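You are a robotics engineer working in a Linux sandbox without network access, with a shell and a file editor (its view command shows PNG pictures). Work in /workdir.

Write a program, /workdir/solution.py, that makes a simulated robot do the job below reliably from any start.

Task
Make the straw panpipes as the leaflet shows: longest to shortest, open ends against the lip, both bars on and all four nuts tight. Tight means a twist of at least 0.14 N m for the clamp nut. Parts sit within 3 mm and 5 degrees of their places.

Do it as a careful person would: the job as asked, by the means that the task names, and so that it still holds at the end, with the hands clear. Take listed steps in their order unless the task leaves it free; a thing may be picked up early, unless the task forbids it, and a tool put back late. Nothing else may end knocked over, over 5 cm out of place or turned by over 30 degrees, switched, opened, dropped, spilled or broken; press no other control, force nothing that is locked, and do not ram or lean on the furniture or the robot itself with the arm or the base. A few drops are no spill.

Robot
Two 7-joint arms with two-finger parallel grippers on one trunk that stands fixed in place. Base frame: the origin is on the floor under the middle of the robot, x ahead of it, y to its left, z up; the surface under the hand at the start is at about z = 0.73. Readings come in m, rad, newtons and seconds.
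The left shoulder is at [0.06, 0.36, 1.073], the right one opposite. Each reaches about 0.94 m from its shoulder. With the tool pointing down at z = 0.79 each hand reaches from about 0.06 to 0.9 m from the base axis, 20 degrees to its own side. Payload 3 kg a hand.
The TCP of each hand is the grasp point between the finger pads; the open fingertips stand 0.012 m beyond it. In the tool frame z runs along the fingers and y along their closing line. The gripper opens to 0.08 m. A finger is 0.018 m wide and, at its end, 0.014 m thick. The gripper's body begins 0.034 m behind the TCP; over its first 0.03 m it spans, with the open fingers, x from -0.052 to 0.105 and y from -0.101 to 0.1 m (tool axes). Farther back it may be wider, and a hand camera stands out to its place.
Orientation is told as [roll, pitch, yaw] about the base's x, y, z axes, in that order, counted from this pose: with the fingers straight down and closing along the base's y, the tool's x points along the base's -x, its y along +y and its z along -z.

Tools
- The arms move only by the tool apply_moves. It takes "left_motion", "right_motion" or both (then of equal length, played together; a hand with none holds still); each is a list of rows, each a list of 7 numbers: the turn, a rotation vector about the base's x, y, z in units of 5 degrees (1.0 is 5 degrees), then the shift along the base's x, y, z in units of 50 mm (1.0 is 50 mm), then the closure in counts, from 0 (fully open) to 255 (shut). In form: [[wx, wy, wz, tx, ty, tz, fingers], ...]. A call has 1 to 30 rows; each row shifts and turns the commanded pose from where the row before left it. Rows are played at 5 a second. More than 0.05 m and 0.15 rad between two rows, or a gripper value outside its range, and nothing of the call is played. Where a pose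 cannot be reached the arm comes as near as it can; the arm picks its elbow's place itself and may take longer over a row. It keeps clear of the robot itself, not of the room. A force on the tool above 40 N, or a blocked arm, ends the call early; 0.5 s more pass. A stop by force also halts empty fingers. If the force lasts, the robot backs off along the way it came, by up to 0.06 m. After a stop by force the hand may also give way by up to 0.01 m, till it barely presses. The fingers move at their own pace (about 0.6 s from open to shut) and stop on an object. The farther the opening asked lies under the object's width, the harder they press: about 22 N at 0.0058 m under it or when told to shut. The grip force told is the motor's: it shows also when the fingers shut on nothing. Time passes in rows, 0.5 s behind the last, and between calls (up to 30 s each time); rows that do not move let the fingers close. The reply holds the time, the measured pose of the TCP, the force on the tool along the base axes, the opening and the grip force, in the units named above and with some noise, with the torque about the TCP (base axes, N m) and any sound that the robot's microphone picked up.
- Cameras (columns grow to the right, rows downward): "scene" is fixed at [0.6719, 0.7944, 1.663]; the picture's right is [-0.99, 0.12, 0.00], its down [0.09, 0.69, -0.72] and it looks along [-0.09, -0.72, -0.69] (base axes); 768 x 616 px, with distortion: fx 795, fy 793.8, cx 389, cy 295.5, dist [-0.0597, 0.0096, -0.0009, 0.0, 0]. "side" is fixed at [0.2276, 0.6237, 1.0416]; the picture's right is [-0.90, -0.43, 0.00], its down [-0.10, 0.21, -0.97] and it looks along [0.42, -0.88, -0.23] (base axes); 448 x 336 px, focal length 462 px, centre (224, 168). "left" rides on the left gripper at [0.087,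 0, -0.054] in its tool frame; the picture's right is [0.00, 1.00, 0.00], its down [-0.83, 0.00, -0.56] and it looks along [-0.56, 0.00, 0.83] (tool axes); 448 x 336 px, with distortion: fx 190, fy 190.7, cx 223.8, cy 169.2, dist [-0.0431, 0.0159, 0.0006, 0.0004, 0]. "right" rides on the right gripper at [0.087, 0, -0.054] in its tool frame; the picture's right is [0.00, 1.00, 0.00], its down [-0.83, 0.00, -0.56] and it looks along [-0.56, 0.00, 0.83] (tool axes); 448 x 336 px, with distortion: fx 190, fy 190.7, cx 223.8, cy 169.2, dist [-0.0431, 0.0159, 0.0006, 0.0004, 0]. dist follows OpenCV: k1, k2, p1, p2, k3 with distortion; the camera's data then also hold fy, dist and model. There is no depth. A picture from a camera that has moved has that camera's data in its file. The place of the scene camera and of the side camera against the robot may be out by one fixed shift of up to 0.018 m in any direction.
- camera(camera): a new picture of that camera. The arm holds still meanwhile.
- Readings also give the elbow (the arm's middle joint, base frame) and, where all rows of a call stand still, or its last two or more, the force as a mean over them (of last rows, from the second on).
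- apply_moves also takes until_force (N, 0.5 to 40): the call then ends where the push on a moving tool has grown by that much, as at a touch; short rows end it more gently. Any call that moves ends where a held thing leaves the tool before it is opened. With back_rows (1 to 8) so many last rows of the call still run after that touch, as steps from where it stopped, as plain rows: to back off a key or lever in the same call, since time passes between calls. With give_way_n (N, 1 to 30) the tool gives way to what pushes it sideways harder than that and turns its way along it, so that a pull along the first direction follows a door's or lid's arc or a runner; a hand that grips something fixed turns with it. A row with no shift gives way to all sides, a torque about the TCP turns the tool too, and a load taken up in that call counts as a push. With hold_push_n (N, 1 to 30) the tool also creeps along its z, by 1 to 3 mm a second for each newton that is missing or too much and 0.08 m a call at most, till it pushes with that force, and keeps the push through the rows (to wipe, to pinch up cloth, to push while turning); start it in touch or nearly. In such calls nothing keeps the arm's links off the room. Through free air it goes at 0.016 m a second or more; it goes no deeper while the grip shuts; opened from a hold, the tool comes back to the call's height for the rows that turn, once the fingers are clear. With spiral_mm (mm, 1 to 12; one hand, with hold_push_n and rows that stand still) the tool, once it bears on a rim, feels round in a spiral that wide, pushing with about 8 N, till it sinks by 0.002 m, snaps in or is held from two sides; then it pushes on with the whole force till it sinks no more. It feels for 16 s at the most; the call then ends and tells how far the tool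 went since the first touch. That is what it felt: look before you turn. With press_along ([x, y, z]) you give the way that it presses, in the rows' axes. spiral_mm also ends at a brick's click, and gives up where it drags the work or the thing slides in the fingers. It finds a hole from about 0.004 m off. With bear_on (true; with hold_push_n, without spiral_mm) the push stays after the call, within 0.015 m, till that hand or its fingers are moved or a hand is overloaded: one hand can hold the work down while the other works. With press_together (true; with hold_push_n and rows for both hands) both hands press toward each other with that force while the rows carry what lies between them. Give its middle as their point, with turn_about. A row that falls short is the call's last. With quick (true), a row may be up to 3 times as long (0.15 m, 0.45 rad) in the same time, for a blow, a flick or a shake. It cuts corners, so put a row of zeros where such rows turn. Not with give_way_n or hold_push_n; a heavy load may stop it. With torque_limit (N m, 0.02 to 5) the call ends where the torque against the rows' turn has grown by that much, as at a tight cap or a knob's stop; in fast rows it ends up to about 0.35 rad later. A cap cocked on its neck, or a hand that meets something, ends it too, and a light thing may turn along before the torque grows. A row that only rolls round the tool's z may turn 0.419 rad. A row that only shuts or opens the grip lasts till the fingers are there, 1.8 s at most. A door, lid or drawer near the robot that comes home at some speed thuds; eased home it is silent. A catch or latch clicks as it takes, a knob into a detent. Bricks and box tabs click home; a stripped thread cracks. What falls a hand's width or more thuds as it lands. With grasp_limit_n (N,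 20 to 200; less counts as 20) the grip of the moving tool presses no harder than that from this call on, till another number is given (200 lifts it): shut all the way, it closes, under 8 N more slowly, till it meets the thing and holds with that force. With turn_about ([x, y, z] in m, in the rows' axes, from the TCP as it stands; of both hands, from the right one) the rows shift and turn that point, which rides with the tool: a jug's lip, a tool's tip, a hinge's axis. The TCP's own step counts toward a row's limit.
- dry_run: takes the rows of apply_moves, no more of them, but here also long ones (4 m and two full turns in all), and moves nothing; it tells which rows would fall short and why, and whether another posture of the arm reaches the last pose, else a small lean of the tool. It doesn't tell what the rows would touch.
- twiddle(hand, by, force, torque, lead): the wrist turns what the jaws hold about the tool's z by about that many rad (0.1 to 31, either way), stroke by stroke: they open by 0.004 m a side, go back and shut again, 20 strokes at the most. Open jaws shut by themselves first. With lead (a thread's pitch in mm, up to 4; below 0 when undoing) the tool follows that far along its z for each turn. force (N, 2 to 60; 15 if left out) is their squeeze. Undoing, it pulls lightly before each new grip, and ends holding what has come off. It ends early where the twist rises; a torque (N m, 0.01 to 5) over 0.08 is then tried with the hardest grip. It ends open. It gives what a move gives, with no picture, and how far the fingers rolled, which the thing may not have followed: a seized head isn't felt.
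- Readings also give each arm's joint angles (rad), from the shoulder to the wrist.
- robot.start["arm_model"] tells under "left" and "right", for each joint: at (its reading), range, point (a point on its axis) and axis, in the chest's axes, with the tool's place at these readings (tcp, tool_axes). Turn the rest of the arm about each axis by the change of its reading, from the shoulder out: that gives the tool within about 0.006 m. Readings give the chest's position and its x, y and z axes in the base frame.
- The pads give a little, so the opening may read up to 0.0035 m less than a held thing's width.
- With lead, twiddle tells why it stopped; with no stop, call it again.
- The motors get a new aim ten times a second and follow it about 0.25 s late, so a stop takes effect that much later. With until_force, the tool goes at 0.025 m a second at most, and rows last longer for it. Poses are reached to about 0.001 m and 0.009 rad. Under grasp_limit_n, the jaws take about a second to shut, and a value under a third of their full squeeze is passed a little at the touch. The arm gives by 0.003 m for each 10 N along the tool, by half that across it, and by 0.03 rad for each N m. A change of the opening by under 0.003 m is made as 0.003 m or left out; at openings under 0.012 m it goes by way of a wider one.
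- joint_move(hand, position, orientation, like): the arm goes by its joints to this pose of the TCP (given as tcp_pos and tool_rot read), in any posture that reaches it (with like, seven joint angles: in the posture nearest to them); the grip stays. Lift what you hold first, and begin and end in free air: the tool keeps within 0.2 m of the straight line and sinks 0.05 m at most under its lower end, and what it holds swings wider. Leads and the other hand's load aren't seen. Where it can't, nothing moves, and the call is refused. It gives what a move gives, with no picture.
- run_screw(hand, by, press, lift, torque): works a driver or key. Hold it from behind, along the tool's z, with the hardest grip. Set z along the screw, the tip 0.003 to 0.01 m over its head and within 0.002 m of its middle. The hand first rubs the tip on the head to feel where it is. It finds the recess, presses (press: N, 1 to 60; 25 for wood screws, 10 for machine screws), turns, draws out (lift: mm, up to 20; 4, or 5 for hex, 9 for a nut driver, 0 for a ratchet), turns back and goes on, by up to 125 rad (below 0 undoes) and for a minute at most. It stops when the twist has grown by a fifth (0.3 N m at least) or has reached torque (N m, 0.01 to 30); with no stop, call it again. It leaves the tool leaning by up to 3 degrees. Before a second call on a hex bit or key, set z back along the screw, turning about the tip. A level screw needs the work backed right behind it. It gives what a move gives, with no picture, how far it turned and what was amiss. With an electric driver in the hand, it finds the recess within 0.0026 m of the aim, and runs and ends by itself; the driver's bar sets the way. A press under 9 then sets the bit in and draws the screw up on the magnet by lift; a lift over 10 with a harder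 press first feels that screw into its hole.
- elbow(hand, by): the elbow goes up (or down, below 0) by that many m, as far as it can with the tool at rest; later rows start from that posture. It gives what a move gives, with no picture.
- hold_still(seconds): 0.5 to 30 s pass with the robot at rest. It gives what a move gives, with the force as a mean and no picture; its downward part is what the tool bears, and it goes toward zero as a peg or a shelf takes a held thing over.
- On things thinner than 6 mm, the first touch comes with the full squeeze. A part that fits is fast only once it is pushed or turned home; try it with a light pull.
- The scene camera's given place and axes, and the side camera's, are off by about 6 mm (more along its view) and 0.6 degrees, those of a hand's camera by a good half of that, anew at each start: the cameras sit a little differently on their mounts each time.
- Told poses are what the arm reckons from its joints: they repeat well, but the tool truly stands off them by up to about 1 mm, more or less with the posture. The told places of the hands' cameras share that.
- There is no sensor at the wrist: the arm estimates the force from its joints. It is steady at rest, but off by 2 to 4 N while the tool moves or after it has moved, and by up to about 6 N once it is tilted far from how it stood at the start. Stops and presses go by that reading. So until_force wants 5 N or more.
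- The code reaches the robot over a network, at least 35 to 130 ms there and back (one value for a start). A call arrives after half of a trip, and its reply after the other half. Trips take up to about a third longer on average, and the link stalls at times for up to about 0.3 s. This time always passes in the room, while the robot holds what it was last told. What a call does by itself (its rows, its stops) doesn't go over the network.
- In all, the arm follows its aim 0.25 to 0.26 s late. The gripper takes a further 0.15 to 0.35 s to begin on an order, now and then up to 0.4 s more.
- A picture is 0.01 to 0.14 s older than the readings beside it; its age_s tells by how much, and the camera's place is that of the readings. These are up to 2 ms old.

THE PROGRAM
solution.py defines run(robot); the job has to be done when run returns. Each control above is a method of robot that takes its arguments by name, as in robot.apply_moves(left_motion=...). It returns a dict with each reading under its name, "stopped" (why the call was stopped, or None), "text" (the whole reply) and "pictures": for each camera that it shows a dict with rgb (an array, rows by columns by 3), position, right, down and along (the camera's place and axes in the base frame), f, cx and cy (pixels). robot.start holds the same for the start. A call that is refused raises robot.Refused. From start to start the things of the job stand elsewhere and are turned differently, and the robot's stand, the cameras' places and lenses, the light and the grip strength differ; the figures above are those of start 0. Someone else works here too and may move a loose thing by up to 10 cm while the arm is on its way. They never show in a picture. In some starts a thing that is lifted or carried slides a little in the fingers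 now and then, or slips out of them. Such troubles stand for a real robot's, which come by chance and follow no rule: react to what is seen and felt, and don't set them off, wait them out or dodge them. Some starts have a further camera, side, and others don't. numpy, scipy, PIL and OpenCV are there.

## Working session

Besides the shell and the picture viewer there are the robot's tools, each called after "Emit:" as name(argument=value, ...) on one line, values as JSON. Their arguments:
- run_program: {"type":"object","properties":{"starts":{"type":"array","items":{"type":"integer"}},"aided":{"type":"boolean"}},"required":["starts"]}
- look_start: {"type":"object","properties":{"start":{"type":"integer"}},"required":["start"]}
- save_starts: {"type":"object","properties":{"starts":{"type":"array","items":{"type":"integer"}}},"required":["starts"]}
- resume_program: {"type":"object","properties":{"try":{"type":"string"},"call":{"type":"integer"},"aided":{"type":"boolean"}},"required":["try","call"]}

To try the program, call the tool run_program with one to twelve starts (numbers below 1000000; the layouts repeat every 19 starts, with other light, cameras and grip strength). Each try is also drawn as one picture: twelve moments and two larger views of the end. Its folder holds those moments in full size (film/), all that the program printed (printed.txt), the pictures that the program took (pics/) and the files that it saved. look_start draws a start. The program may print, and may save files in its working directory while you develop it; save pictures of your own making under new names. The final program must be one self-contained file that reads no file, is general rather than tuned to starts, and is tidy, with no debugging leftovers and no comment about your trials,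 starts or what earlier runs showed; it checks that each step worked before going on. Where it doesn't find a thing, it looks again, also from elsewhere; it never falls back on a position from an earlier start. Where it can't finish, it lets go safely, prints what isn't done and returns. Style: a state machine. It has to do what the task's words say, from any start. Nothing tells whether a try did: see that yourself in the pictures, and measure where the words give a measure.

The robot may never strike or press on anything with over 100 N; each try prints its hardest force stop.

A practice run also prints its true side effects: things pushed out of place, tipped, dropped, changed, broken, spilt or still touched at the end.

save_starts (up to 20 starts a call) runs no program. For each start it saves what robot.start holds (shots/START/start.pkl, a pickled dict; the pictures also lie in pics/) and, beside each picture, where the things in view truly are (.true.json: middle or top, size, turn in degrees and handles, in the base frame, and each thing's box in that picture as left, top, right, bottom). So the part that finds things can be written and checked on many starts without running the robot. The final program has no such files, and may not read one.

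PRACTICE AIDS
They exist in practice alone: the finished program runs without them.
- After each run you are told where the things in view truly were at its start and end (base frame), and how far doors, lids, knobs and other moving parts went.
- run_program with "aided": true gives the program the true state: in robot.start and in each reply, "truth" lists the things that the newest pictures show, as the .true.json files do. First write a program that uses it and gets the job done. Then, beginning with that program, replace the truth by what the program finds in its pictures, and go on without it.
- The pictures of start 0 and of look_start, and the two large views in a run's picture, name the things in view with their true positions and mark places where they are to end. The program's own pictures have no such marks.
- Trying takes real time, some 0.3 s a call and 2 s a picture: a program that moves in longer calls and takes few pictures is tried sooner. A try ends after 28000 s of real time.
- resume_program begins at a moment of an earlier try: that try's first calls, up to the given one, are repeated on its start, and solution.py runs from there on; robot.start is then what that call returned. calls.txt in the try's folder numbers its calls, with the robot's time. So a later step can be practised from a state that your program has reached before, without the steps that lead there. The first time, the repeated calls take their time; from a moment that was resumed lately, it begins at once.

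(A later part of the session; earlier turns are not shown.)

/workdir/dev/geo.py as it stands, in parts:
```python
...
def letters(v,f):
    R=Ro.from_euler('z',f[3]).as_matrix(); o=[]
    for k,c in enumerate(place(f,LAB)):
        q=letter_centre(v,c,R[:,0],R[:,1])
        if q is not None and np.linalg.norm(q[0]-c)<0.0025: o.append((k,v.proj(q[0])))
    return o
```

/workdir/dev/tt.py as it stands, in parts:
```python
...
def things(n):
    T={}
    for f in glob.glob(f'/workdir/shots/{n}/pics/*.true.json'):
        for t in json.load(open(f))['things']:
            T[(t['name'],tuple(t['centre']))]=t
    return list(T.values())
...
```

View /tmp/m.png

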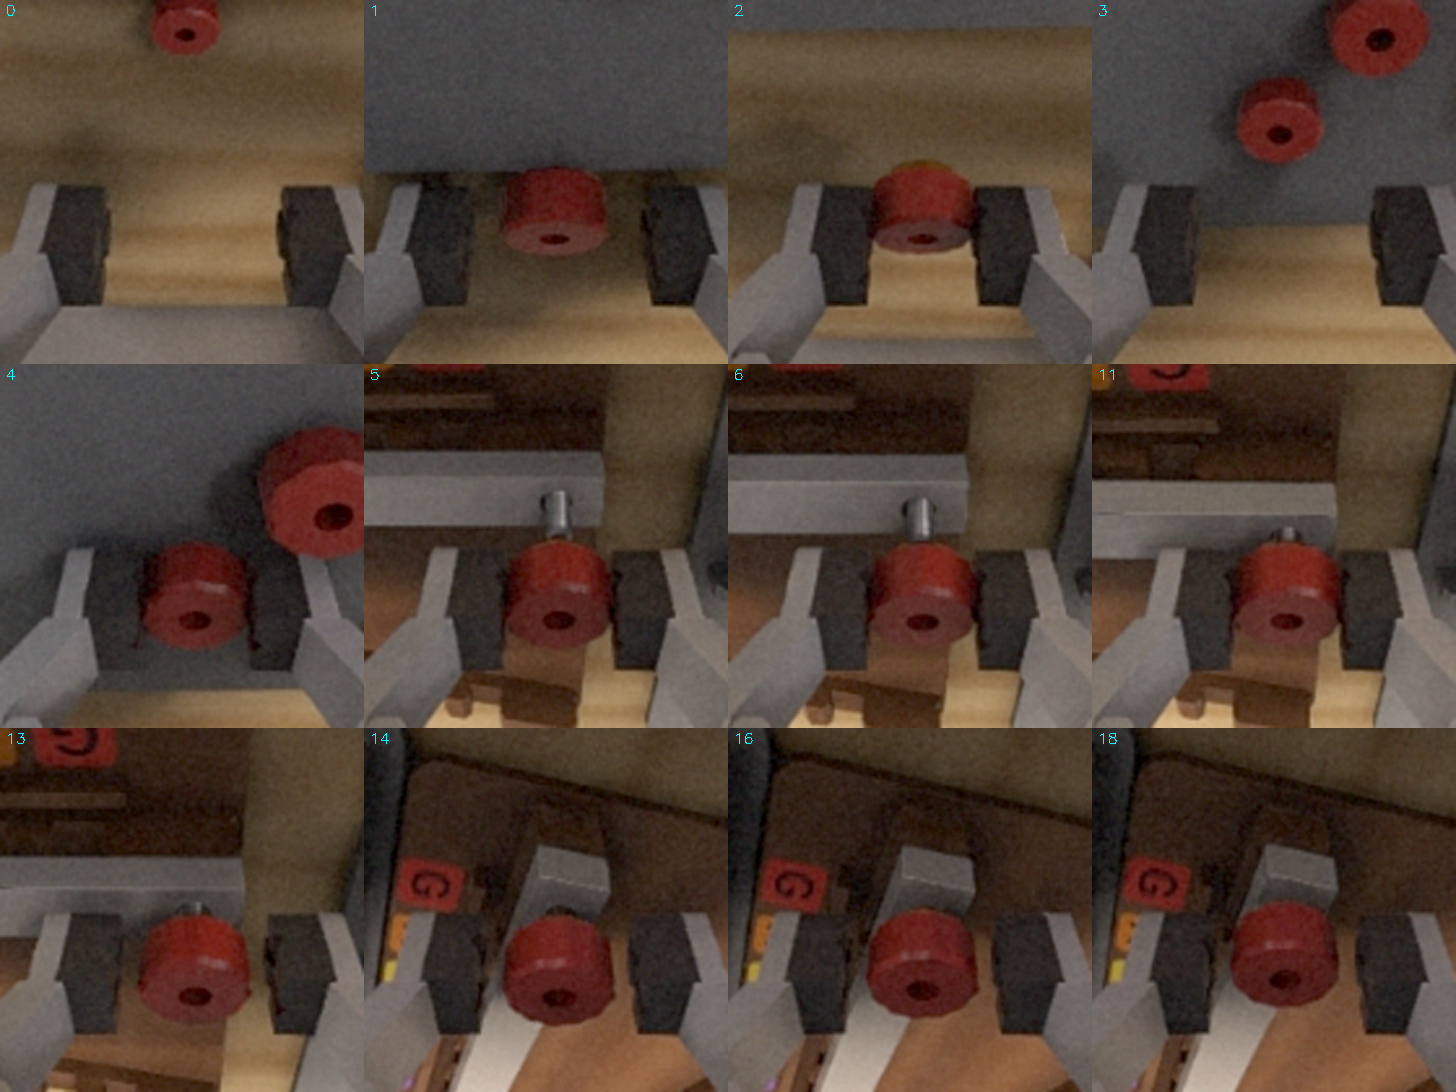

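```bash
mkdir -p /workdir/src; cd /workdir; cat > src/a_base.py <<'E'
"""Builds the straw panpipes: eleven straws, two clamp bars and four nuts.

The job is a state machine (class Job). Its hub, `inspect`, looks at the frame and picks the first step that is
not done yet; every step goes back there, also when it went wrong. Lengths are in m, angles in rad.
Frame coordinates start at the middle of the row of letter labels; x runs along the straws, y to the longest one.
"""
from collections import Counter, namedtuple

import cv2
import numpy as np
from scipy.ndimage import gaussian_filter1d, uniform_filter1d
from scipy.optimize import least_squares
from scipy.spatial.transform import Rotation

DEG = np.pi / 180
UP = np.array([0.0, 0.0, 1.0])
TABLE_Z = 0.73

# ---------------------------------------------------------------------------------------------- the kit

# Hue (degrees), half its range and the least saturation of each colour.
COLOURS = {"red": (3, 13, 0.58), "orange": (26, 9, 0.71), "yellow": (48, 10, 0.65), "green": (138, 35, 0.38),
           "blue": (211, 25, 0.42), "purple": (275, 27, 0.32), "pink": (-22, 20, 0.25)}
NOTES = ["red", "orange", "yellow", "green", "blue", "purple", "pink", "red", "orange", "yellow", "green"]
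SLOT_Y = 0.12 - 0.024 * np.arange(11)
LABELS = np.c_[np.zeros(11), SLOT_Y, np.zeros(11)]
# The middle of the ink of the letters G, A, B, C, D, E and F sharp on their labels.
INK = np.array([[-0.12, 0.44, 0], [-0.27, 0.19, 0], [0.03, 0.56, 0], [0.08, 0.92, 0], [0.05, 0.58, 0],
                [-0.08, 0.99, 0], [0.30, 0.66, 0]]) / 1000
LETTERS = LABELS + INK[np.arange(11) % 7]
PLATE = 0.006               # the labels lie this far over the table
LIP_X = 0.0153
LEAFLET_X, LEAFLET_HALF_WIDTH, LEAFLET_LEAN = 0.213, 0.24, 30 * DEG

STRAW_LENGTHS = [0.219, 0.195, 0.174, 0.164, 0.146, 0.130, 0.116, 0.109, 0.097, 0.087, 0.082]
STRAW_RADIUS, PLUG = 0.006, 0.007
STRAW_Z = 0.012             # the axis of a straw that lies in its notches

# Studs in the order in which their nuts go on; each bar names its right and its left stud.
STUDS = np.array([[0.1732, 0.1476, 0], [0.0296, 0.1476, 0], [0.0747, -0.1476, 0], [0.0296, -0.1476, 0]])
STUD_NAMES = ["rear left", "front left", "rear right", "front right"]
BARS = {"white": (3, 1), "black": (2, 0)}
BAR_WIDTH, BAR_HEIGHT, BAR_END, BAR_HOLE = 0.016, 0.010, 0.0114, 0.0035
BAR_Z, STUD_Z = 0.028, 0.039  # the top of a seated bar, and of a stud

NUT_RADIUS, NUT_HEIGHT, NUT_HOLE = 0.0108, 0.014, 0.003
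NUT_Z = 0.048               # the top of a nut that has just caught the thread
THREAD_PITCH = 0.001
THREAD_TURN = 12 * np.pi    # from there down to the bar
TIGHT = 0.14

# ---------------------------------------------------------------------------------------------- the robot

TOOL_DOWN = np.diag([-1.0, 1.0, -1.0])
CAMERA_PLACE = np.array([0.087, 0.0, -0.054])
CAMERA_TILT = 34.18 * DEG
CAMERA_AXES = np.array([[0, 1, 0], [-np.cos(CAMERA_TILT), 0, -np.sin(CAMERA_TILT)],
                        [-np.sin(CAMERA_TILT), 0, np.cos(CAMERA_TILT)]]).T
HAND_CORNERS = np.array([[0.03, 0.101, -0.034], [0.03, -0.101, -0.034], [-0.03, 0.101, -0.034],
                         [-0.03, -0.101, -0.034], [-0.052, 0, -0.034], [0.105, 0.02, -0.034], [0.105, -0.02, -0.034]])
WRIST_BACK, WRIST_ASIDE, ARM_LENGTH = 0.207, 0.088, 0.712
FINGERTIP, FINGER_WIDTH = 0.012, 0.018
OPEN, SHUT = 0.08, 0.0
TRAVEL_Z = TABLE_Z + 0.09


class Hitch(Exception):
    """A step did not work out; the job looks again and has another try."""


class GiveUp(Exception):
    """The job cannot go on."""


# ---------------------------------------------------------------------------------------------- geometry

def unit(v):
    return v / np.linalg.norm(v, axis=-1, keepdims=True)


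def wrap(angle):
    return (angle + np.pi) % (2 * np.pi) - np.pi


def ramp(x, width):
    """A soft step from 0 to 1 round x = 0."""
    return np.clip(0.5 + x / width, 0, 1)


def direction(yaw, rise=0.0):
    return np.array([np.cos(yaw) * np.cos(rise), np.sin(yaw) * np.cos(rise), np.sin(rise)])


def bearing(v):
    return np.arctan2(v[1], v[0])


def spin(yaw):
    return Rotation.from_euler("z", yaw).as_matrix()


def tool_axes(pitch, yaw):
    """The tool's axes. A pitch below 0 points the fingers away from the camera's side."""
    return Rotation.from_euler("yz", [pitch, yaw]).as_matrix() @ TOOL_DOWN


def tip_drop(pitch):
    """How far the lowest edge of the fingertips lies under the TCP."""
    return FINGERTIP * np.cos(pitch) + FINGER_WIDTH / 2 * abs(np.sin(pitch))


def place(pose, points):
    """Base coordinates of points given in those of a pose (x, y, z, yaw)."""
    return np.asarray(points, float) @ spin(pose[3]).T + pose[:3]


def local(pose, points):
    return (np.asarray(points, float) - pose[:3]) @ spin(pose[3])


def grid(xs, ys, z=0.0):
    x, y = np.meshgrid(xs, ys, indexing="ij")
    return np.stack([x, y, np.full_like(x, z)], -1)


def span(half, step):
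    """Evenly spaced values from -half to half, with 0 among them."""
    count = int(round(half / step))
    return np.arange(-count, count + 1) * step


def box(image, rows, columns):
    return cv2.blur(image, (int(columns) // 2 * 2 + 1, int(rows) // 2 * 2 + 1), borderType=cv2.BORDER_CONSTANT)


def shifted(image, rows, columns):
    """At each place the value that lies so many rows and columns farther on."""
    matrix = np.float32([[1, 0, -columns], [0, 1, -rows]])
    return cv2.warpAffine(image, matrix, image.shape[::-1])


def peak(score):
    index = np.unravel_index(np.argmax(score), score.shape)
    return score[index], index


# ---------------------------------------------------------------------------------------------- pictures

class View:
    """A picture of a hand's camera, with the camera's place and what the gripper hides."""

    def __init__(self, picture, tcp, opening, correction):
        self.rgb = np.asarray(picture["rgb"], np.float32)
        self.focal = np.array([picture["f"], picture.get("fy", picture["f"])])
        self.centre = np.array([picture["cx"], picture["cy"]])
        self.lens = np.array(picture.get("dist", np.zeros(5)), float)
        told = np.array([picture["right"], picture["down"], picture["along"]]).T
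        self.tool = Rotation.from_matrix(told).as_matrix() @ CAMERA_AXES.T
        self.tcp = np.array(tcp, float)
        self.correct(correction)
        self.free = self._free_of_gripper(opening)
        self.hsv = cv2.cvtColor(cv2.GaussianBlur(self.rgb, (0, 0), 0.7) / 255, cv2.COLOR_RGB2HSV)

    def correct(self, correction):
        """Shifts and turns the camera on its mount by the six numbers of a calibration."""
        told = self.tool @ CAMERA_AXES
        self.eye = self.tcp + self.tool @ CAMERA_PLACE + told @ correction[:3]
        self.axes = told @ Rotation.from_rotvec(correction[3:]).as_matrix()

    def _free_of_gripper(self, opening):
        free = np.ones(self.rgb.shape[:2], np.float32)
        pad = [(0.0, 0.012), (0.015, 0.012), (0.0, -0.011), (0.019, -0.011)]
        knuckle = [(0.007, -0.008), (0.021, -0.004), (0.013, -0.040), (0.046, -0.040)]
        for side in (1, -1):
            for part, half in ((pad, 0.0105), (knuckle, 0.015)):
                corners = np.array([(x, side * (opening / 2 + y), z) for y, z in part for x in (half, -half)])
                outline = self.project(corners @ self.tool.T + self.tcp).round().astype(np.int32)
                cv2.fillConvexPoly(free, cv2.convexHull(outline), 0)
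        free[-22:] = 0
        return cv2.erode(free, np.ones((5, 5)), borderValue=0)

    def project(self, points):
        p = (np.asarray(points, float) - self.eye) @ self.axes
        x, y = (np.clip(p[..., i] / np.maximum(p[..., 2], 1e-4), -2, 2) for i in (0, 1))
        k1, k2, p1, p2, k3 = self.lens
        r2 = x * x + y * y
        radial = 1 + r2 * (k1 + r2 * (k2 + r2 * k3))
        bent = [x * radial + 2 * p1 * x * y + p2 * (r2 + 2 * x * x),
                y * radial + p1 * (r2 + 2 * y * y) + 2 * p2 * x * y]
        return np.stack(bent, -1) * self.focal + self.centre

    def ray(self, pixel):
        matrix = np.array([[self.focal[0], 0, self.centre[0]], [0, self.focal[1], self.centre[1]], [0, 0, 1]])
        flat = cv2.undistortPoints(np.reshape(pixel, (1, 1, 2)).astype(float), matrix, self.lens).ravel()
        return unit(self.axes @ np.r_[flat, 1])

    @staticmethod
    def at_pixels(image, pixels, smooth=cv2.INTER_LINEAR):
        table = pixels.reshape(len(pixels), -1, 2).astype(np.float32)
        return cv2.remap(image, table, None, smooth).reshape(pixels.shape[:-1] + image.shape[2:])

    def at(self, image, points):
        """The values of an image of this view at points in the room; 0 outside of it."""
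        return self.at_pixels(image, self.project(points))

    def sees(self, points):
        return self.at(self.free, points) > 0.99

    def likeness(self, colour):
        """For each pixel, from 0 to 1, how well it shows a colour."""
        hue, half, least = COLOURS[colour]
        h, s, v = cv2.split(self.hsv)
        fit = ramp(half - np.abs((h - hue + 180) % 360 - 180), 5) * ramp(s - least, 0.08) * ramp(v - 0.08, 0.04)
        if colour == "pink":
            fit *= ramp(0.66 - s, 0.08)
        if colour == "orange":
            fit *= ramp(v - 0.3, 0.1)
        return (fit * self.free).astype(np.float32)

    def edges(self, pixels, normals, reach):
        """Moves each pixel along its normal to the strongest step in colour; tells also where there is one."""
        steps = span(reach + 2, 0.25)
        lines = pixels[:, None] + steps[None, :, None] * normals[:, None]
        beside = normals[:, None, ::-1] * [1, -1]
        profile = np.mean([self.at_pixels(self.rgb, lines + k * beside, cv2.INTER_CUBIC) for k in (-1, 0, 1)], 0)
        slope = 4 * gaussian_filter1d(profile, 3, axis=1, order=1)
        grey = slope.mean(-1)
        strength = np.sqrt(((slope - grey[..., None]) ** 2).sum(-1) + 0.3 * grey ** 2)
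        best = 8 + np.argmax(strength[:, 8:-8], 1)
        before, top, after = (strength[np.arange(len(best)), best + k] for k in (-1, 0, 1))
        found = (top >= before) & (top >= after) & (top > 1.5) & (self.at_pixels(self.free, lines).min(1) > 0)
        offset = steps[best] + 0.125 * (before - after) / np.minimum(before - 2 * top + after, -1e-9)
        return pixels + np.where(found, offset, 0)[:, None] * normals, found


def fit_outline(views, outline, guess, trust, reaches=(4, 2.5, 1.5)):
    """Fits a model to the edges in some views.

    outline(values, eye) gives points on the model's edges and the edges' directions; trust is how far each value
    may be off the guess. Returns the values and the share of the visible points that lie on an edge."""
    guess, trust = np.array(guess, float), np.array(trust, float)
    values = guess
    for reach in reaches:
        matches, visible = [], 0
        for view in views:
            points, tangents = outline(values, view.eye)
            pixels = view.project(points)
            normals = unit(view.project(points + 1e-4 * tangents) - pixels)[:, ::-1] * [1, -1]
            edges, found = view.edges(pixels, normals, reach)
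            matches.append((view, edges, normals, found))
            visible += view.sees(points).sum()

        def misses(scaled):
            trial = guess + scaled * trust
            off = [((view.project(outline(trial, view.eye)[0]) - edges) * normals).sum(1)[found]
                   for view, edges, normals, found in matches]
            return np.concatenate(off + [0.3 * scaled])

        result = least_squares(misses, (values - guess) / trust, loss="soft_l1", f_scale=0.3, diff_step=None,
                               max_nfev=20)
        values = guess + result.x * trust
    return values, (np.abs(result.fun[:-len(guess)]) < 0.8).sum() / max(visible, 1)


def best_strip(maps, rate, angles):
    """Turns top-down maps through some angles and rates them, rows along the strip.

    Returns the best score, its place in pixels from the maps' middle, and the angle."""
    shape = np.array(maps[0].shape)
    size = int(np.hypot(*shape)) // 2 * 2 + 1
    best = (-np.inf, None, None)
    for angle in angles:
        turn = spin(angle)[:2, :2]
        matrix = np.c_[turn, (shape - 1) / 2 - turn @ [size // 2, size // 2]][::-1][:, [1, 0, 2]]
        turned = [cv2.warpAffine(m, matrix, (size, size), flags=cv2.INTER_LINEAR | cv2.WARP_INVERSE_MAP) for m in maps]
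        score, index = peak(rate(*turned))
        if score > best[0]:
            best = (score, turn @ (np.array(index) - size // 2), angle)
    return best


# ---------------------------------------------------------------------------------------------- the frame

def match_labels(view, guess, reach, turn):
    """The pose, within reach and turn of a guess, at which the labels' colours fit best; and their number."""
    step = 0.001 if reach < 0.03 else 0.002
    xs, ys = span(reach + 0.025, step), span(reach + 0.13, step)
    images = {colour: view.likeness(colour) for colour in COLOURS}
    best = (0.0, guess)
    for yaw in guess[3] + span(turn, 2 * DEG):
        pose = np.r_[guess[:3], yaw]
        pixels = view.project(place(pose, grid(xs, ys)))
        fits = {}
        for colour, image in images.items():
            flat = view.at_pixels(image, pixels)
            fits[colour] = box(flat, 0.017 / step, 0.017 / step) - shifted(box(flat, 0.008 / step, 0.017 / step),
                                                                           -0.016 / step, 0)
        score = sum(shifted(fits[colour], 0, y / step) for colour, y in zip(NOTES, SLOT_Y))
        score[np.abs(xs) > reach] = 0
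        score[:, np.abs(ys) > reach] = 0
        top, (i, j) = peak(score)
        if top > best[0]:
            best = (top, np.r_[place(pose, [xs[i], ys[j], 0]), yaw])
    return best[1], best[0]


def find_letters(view, pose):
    """The numbers of the labels whose letters can be made out near a pose, and the pixels of those letters."""
    patch = grid(span(0.0075, 0.0003), span(0.0075, 0.0003))
    square, circle = np.abs(patch).max(-1), np.linalg.norm(patch, axis=-1)
    border = (square > 0.0064) & (circle < 0.0092)
    window = np.clip((0.0075 - square) / 0.001, 0, 1) * np.clip((0.0092 - circle) / 0.001, 0, 1)
    shading = np.dstack([np.ones_like(square), 100 * patch[..., :2]])
    numbers, pixels = [], []
    for number, letter in enumerate(LETTERS):
        middle = letter
        for _ in range(4):
            points = place(pose, middle + patch)
            if not view.sees(points).all():
                break
            colours = view.at_pixels(view.rgb, view.project(points), cv2.INTER_CUBIC)
            paper = np.median(colours[border], 0)
            light = colours @ paper / (paper @ paper + 1e-6)
            ink = 1 - light / np.maximum(shading @ np.linalg.lstsq(shading[border], light[border], rcond=None)[0], 0.1)
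            darkest = np.percentile(ink, 95)
            if darkest < 0.1 or light[border].std() > 0.22:
                break
            weight = np.clip(ink - 0.2 * darkest, 0, None) * window
            middle = middle + np.tensordot(weight, patch, 2) / weight.sum()
        else:
            if np.linalg.norm(middle - letter) < 0.003:
                numbers.append(number)
                pixels.append(view.project(place(pose, middle)))
    return numbers, np.reshape(pixels, (-1, 2))


def locate_frame(view, guess, reach=0.015, turn=0.0):
    """The frame's pose near a guess, with the numbers and pixels of its letters; None if too few are seen."""
    pose, count = match_labels(view, guess, reach, turn)
    if count < 1.5:
        return None
    for _ in range(2):
        numbers, pixels = find_letters(view, pose)
        if len(numbers) < 3:
            return None

        def misses(v):
            off = view.project(place(np.r_[v[:2], pose[2], v[2]], LETTERS[numbers])) - pixels
            return np.r_[off.ravel(), 0.3 * wrap(v[2] - guess[3]) / 0.003]

        fit = least_squares(misses, pose[[0, 1, 3]], loss="cauchy", f_scale=0.4, x_scale=1e-3)
        pose = np.r_[fit.x[:2], pose[2], fit.x[2]]
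    if np.median(np.abs(fit.fun)) > 1.5:
        return None
    return pose, numbers, pixels


def calibrate(sightings, pose):
    """The camera's correction and the frame's pose that agree best with letters seen from several sides."""
    def misses(v):
        off = []
        for view, numbers, pixels in sightings:
            view.correct(v[:6])
            off.append((view.project(place(v[6:], LETTERS[numbers])) - pixels).ravel())
        known = np.r_[v[:3] / 0.004, v[3:6] / 0.006, (v[8] - TABLE_Z - PLATE) / 0.0003]
        return np.concatenate(off + [0.5 * known])

    fit = least_squares(misses, np.r_[np.zeros(6), pose], loss="soft_l1", f_scale=0.5, x_scale=1e-3)
    return fit.x[:6], fit.x[6:], np.median(np.abs(fit.fun))


def frame_yaw(view, pose):
    """The frame's yaw, from the direction of the straight edges on it; the labels need not be in view."""
    cells = grid(np.arange(-0.012, 0.19, 0.0007), span(0.165, 0.0007), STRAW_Z + 0.004)
    points = place(pose, cells)
    near = np.linalg.norm((points - view.eye)[..., :2], axis=-1) < 0.14
    usable = view.sees(points) & near & (cells[..., 0] < 0.12 + cells[..., 1] / 3)
    usable = cv2.erode(usable.astype(np.uint8), np.ones((7, 7))) > 0
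    flat = cv2.GaussianBlur(np.sqrt(view.at(view.rgb, points)), (0, 0), 1)
    rows, columns = np.nonzero(usable)
    along, across = (np.gradient(flat, axis=axis)[usable] for axis in (0, 1))
    turns = span(9 * DEG, 0.15 * DEG)
    sharpness = np.zeros(len(turns))
    for n, turn in enumerate(turns):
        for slope, lines in ((along, rows + turn * columns), (across, columns - turn * rows)):
            bins = (lines + 100.5).astype(int)
            sharpness[n] += sum((np.bincount(bins, slope[:, c]) ** 2).sum() for c in range(3))
    return pose[3] + turns[np.argmax(gaussian_filter1d(sharpness, 2))]
E
cat > dev/off.py <<'E'
import pickle,glob,numpy as np,cv2,sys,time
for f in sorted(glob.glob('/workdir/src/[a-c]_*.py')): exec(open(f).read())
np.set_printoptions(precision=4,suppress=True,linewidth=170)
C1=np.load('/workdir/dev/c1.npy')
def load(run,name,corr=C1[:6]):
    P=pickle.load(open(glob.glob(f'/workdir/runs/{run}*/{name}')[0],'rb'))
    if isinstance(P,tuple): P=P[0]
    return [View(p,st[h+'_tcp_pos'],st[h+'_grip_width'],corr) for h,p,st in P]
def gam(m,g=0.7): return (255*(np.clip(m,0,255)/255.)**g).astype(np.uint8)
def save(m,n='/tmp/m.png'): cv2.imwrite(n,np.ascontiguousarray(m[...,::-1]) if m.ndim==3 else m)
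def tile(ims,n):
    ims=list(ims)
    while len(ims)%n: ims.append(ims[0]*0)
    return np.vstack([np.hstack(ims[i:i+n]) for i in range(0,len(ims),n)])
PAL={'red':(255,0,0),'orange':(255,140,0),'yellow':(255,255,0),'green':(0,255,0),'blue':(0,120,255),'purple':(170,0,255),'pink':(255,150,200)}
def likes(v):
    m=np.zeros_like(v.rgb)
    for c in COLOURS: m+=v.likeness(c)[...,None]*PAL[c]
    m[v.free<0.5]=gam(v.rgb)[v.free<0.5]*0.7+30
    return np.clip(m,0,255).astype(np.uint8)
def startview(n,h):
    s=pickle.load(open(f'/workdir/shots/{n}/start.pkl','rb'))
    return View(s['pictures'][h],s[h+'_tcp_pos'],0.08,np.zeros(6))
E
python3 - <<'E'
exec(open('/workdir/dev/off.py').read())
V=load('016','pics7.pkl'); print(len(V))
ims=[]
for i in (0,2,3,7,9,10,14,21): ims+=[gam(V[i].rgb),likes(V[i])]
save(tile(ims,4))
E
```

```text
22
```

View /tmp/m.png

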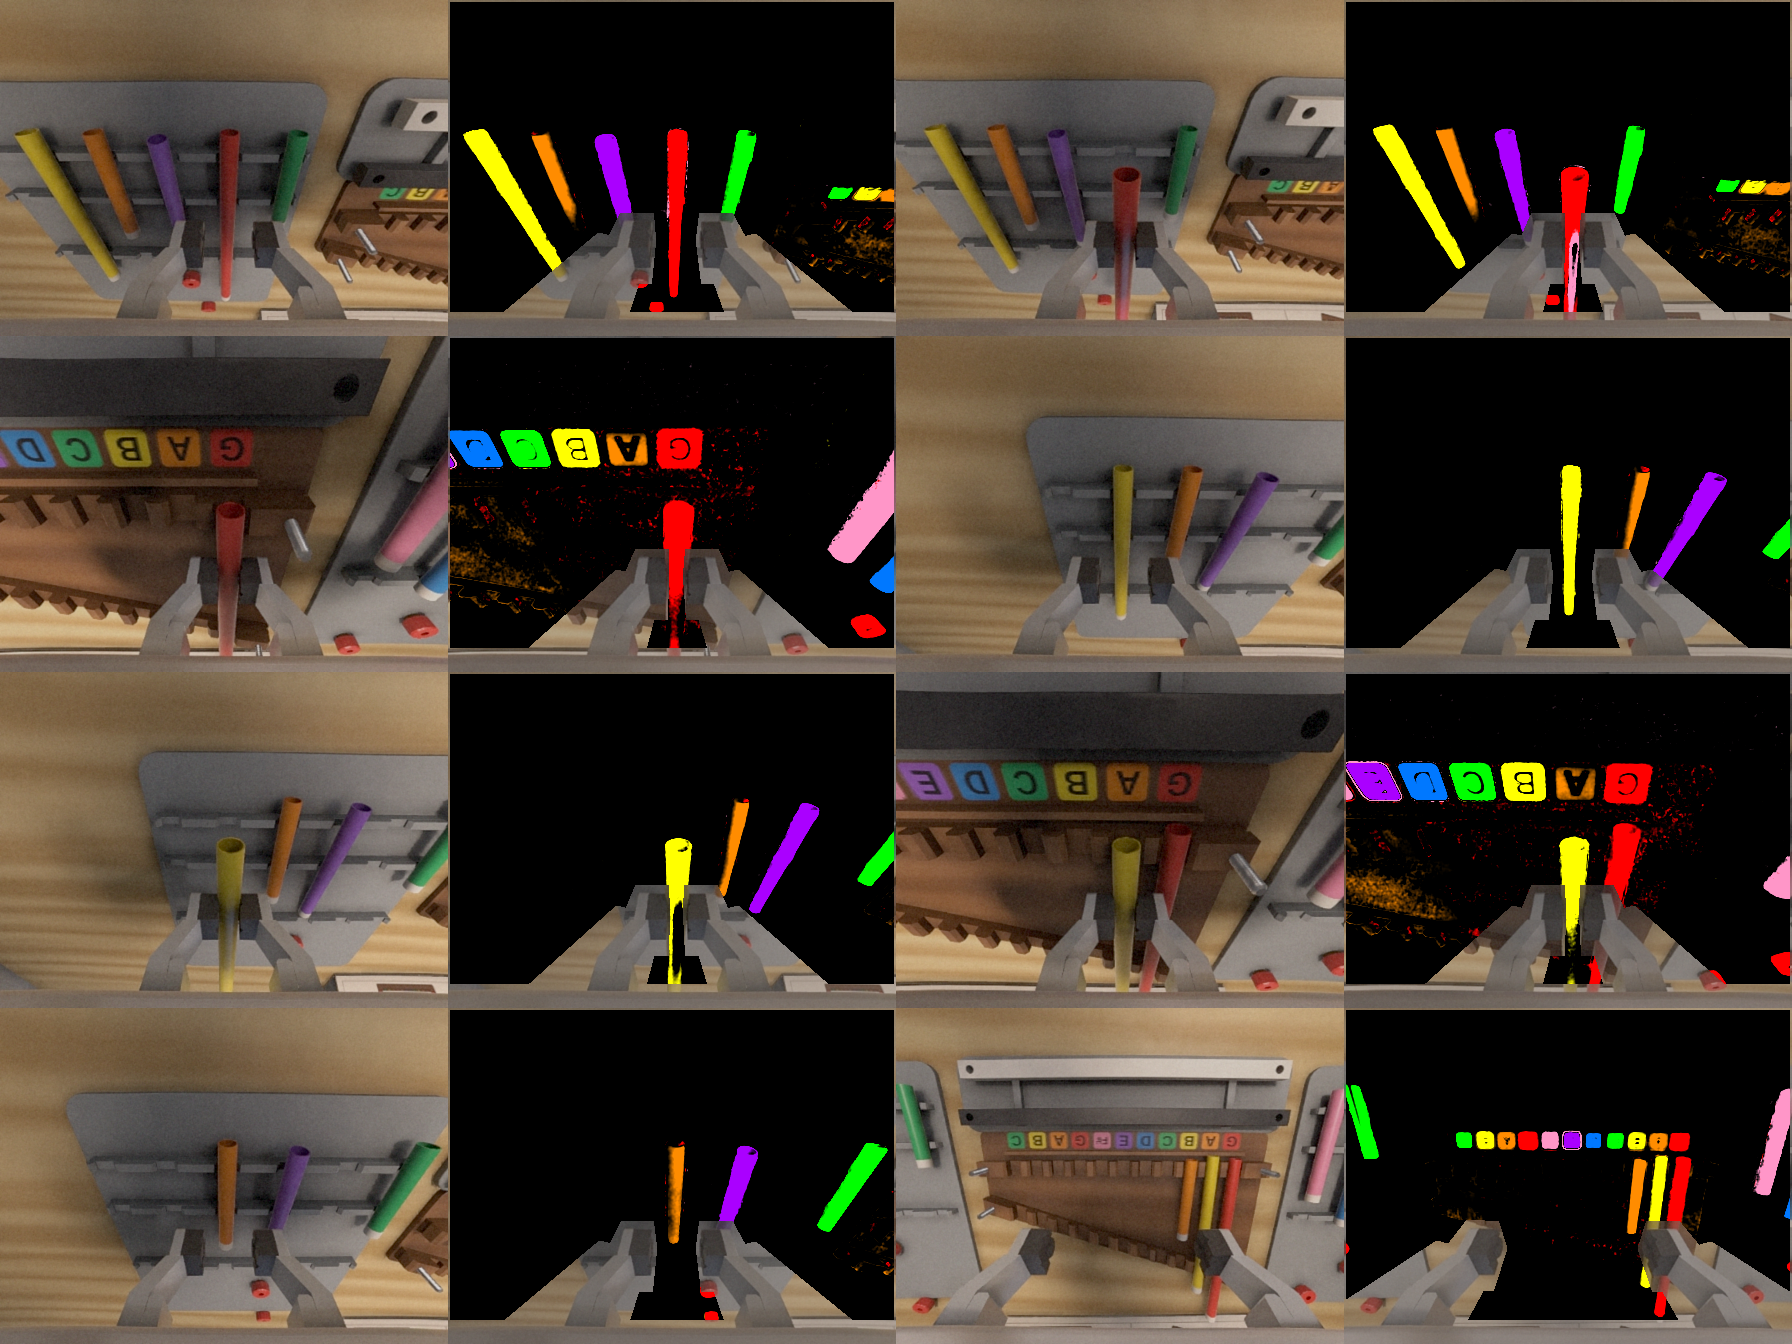

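```bash
cd /workdir; python3 - <<'E'
exec(open('/workdir/dev/off.py').read())
sys.path.insert(0,'dev'); from tt import things
D=[]
for n in range(38):
    T=things(n); F=[t for t in T if 'frame' in t['name']][0]; tr=np.array([F['centre'][0]-0.0915,F['centre'][1],0.736,0])
    for h in('right','left'):
        v=startview(n,h); t=time.time()
        pose,c=match_labels(v,np.array([0.65,-0.15,0.736,0]),0.2,20*DEG)
        e=(pose-tr)*1000
        if h=='right' or (c>2 and np.abs(e[:2]).max()>20): print(n,h,round(c,1),e[[0,1,3]].round(),round(time.time()-t,1),end=' | ')
        if c>6:
            hs=lambda P:np.median(v.at(v.hsv,P).reshape(-1,3),0)
            g=grid(span(0.006,0.002),np.array([-0.006,0.006]))
            o=[t for t in T if 'straw' in t['name'] and abs(t['size'][2]-(0.097 if h=='right' else .195))<0.002][0]
            P=np.array(o['centre'])+[e[0]/1000,e[1]/1000,0]+grid(span(0.02,0.002),span(0.015,0.001))
            q=v.at(v.hsv,P); j=np.argmax(q[...,1].mean(0)); so=np.median(q[:,max(j-1,0):j+2].reshape(-1,3),0)
            D.append([*hs(place(pose,LABELS[1]+g)),*so,*hs(place(pose,grid(np.arange(0.05,0.08,0.003),span(0.03,0.003))+[0,0.05,0]))])
    if n%3==2: print()
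D=np.array(D); print(); np.set_printoptions(precision=2); print(D[np.argsort(D[:,1])][::3])
E
```

```text
0 right 9.0 [-4.  2.  0.] 0.3 | 1 right 8.7 [ 2. -6.  0.] 0.3 | 1 left 2.3 [-75. 217. -35.] 0.3 | 2 right 8.8 [-4. -2.  0.] 0.3 | 
3 right 9.2 [ 4. -4.  0.] 0.3 | 4 right 9.4 [-0.  0.  0.] 0.3 | 5 right 8.9 [1. 1. 0.] 0.3 | 
6 right 8.8 [2. 0. 0.] 0.3 | 7 right 8.4 [2. 0. 0.] 0.3 | 8 right 8.6 [-2.  3.  0.] 0.3 | 
9 right 8.1 [-2. -6.  0.] 0.3 | 10 right 9.1 [1. 0. 0.] 0.3 | 11 right 9.6 [-6.  0.  0.] 0.3 | 
12 right 9.2 [-2. -4.  0.] 0.3 | 13 right 9.3 [-1.  4.  0.] 0.3 | 14 right 9.3 [ 1. -0.  0.] 0.3 | 
15 right 8.4 [ 4. -2.  0.] 0.3 | 16 right 8.6 [3. 0. 0.] 0.3 | 17 right 8.7 [-8.  0.  0.] 0.3 | 
18 right 8.3 [1. 0. 0.] 0.3 | 19 right 8.4 [1. 0. 0.] 0.3 | 20 right 9.0 [-2.  0.  0.] 0.3 | 
21 right 8.7 [ 3. -2.  0.] 0.3 | 22 right 8.1 [ 1. -4.  0.] 0.3 | 23 right 9.0 [-0.  0.  0.] 0.3 | 
24 right 7.9 [1. 1. 0.] 0.3 | 25 right 8.9 [ 2. -2.  0.] 0.3 | 26 right 8.8 [-2. -2.  0.] 0.3 | 
27 right 9.1 [-0. -5.  0.] 0.3 | 28 right 8.6 [1. 0. 0.] 0.3 | 29 right 8.5 [ 1. -2.  0.] 0.3 | 
30 right 9.2 [-1.  0.  0.] 0.3 | 31 right 8.8 [8. 0. 0.] 0.3 | 32 right 9.3 [2. 0. 0.] 0.3 | 
33 right 9.1 [-3.  2.  0.] 0.3 | 34 right 8.9 [ 2. -4.  0.] 0.3 | 34 left 2.1 [-74. 232.   0.] 0.3 | 35 right 8.1 [-4.  2.  0.] 0.3 | 
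36 right 8.4 [-4.  4.  0.] 0.3 | 36 left 2.3 [-71. 225. -35.] 0.3 | 37 right 8.6 [ 1. -2.  0.] 0.3 | 
[[24.4   0.71  0.55 24.98  0.76  0.87 23.22  0.56  0.4 ]
 [24.66  0.71  0.55 24.9   0.81  0.58 21.71  0.54  0.32]
 [23.64  0.72  0.63 24.04  0.81  0.68 22.23  0.57  0.29]
 [26.56  0.73  0.69 26.53  0.82  0.78 24.42  0.62  0.44]
 [26.66  0.73  0.66 25.52  0.83  0.72 24.09  0.6   0.44]
 [25.75  0.74  0.81 25.25  0.83  0.69 24.24  0.59  0.47]
 [24.14  0.75  0.67 24.23  0.76  0.8  22.98  0.6   0.38]
 [24.7   0.75  0.6  24.54  0.83  0.63 23.4   0.61  0.39]
 [26.2   0.76  0.72 25.24  0.78  0.85 23.67  0.6   0.44]
 [25.06  0.76  0.7  23.24  0.84  0.55 23.22  0.63  0.44]
 [24.55  0.76  0.56 24.95  0.83  0.74 23.52  0.63  0.4 ]
 [24.17  0.77  0.51 23.65  0.81  0.73 22.5   0.59  0.31]
 [25.04  0.78  0.45 24.04  0.82  0.55 23.43  0.59  0.33]
 [25.68  0.78  0.57 23.69  0.87  0.55 22.14  0.67  0.37]
 [24.63  0.79  0.59 24.08  0.87  0.6  22.77  0.64  0.35]]
```

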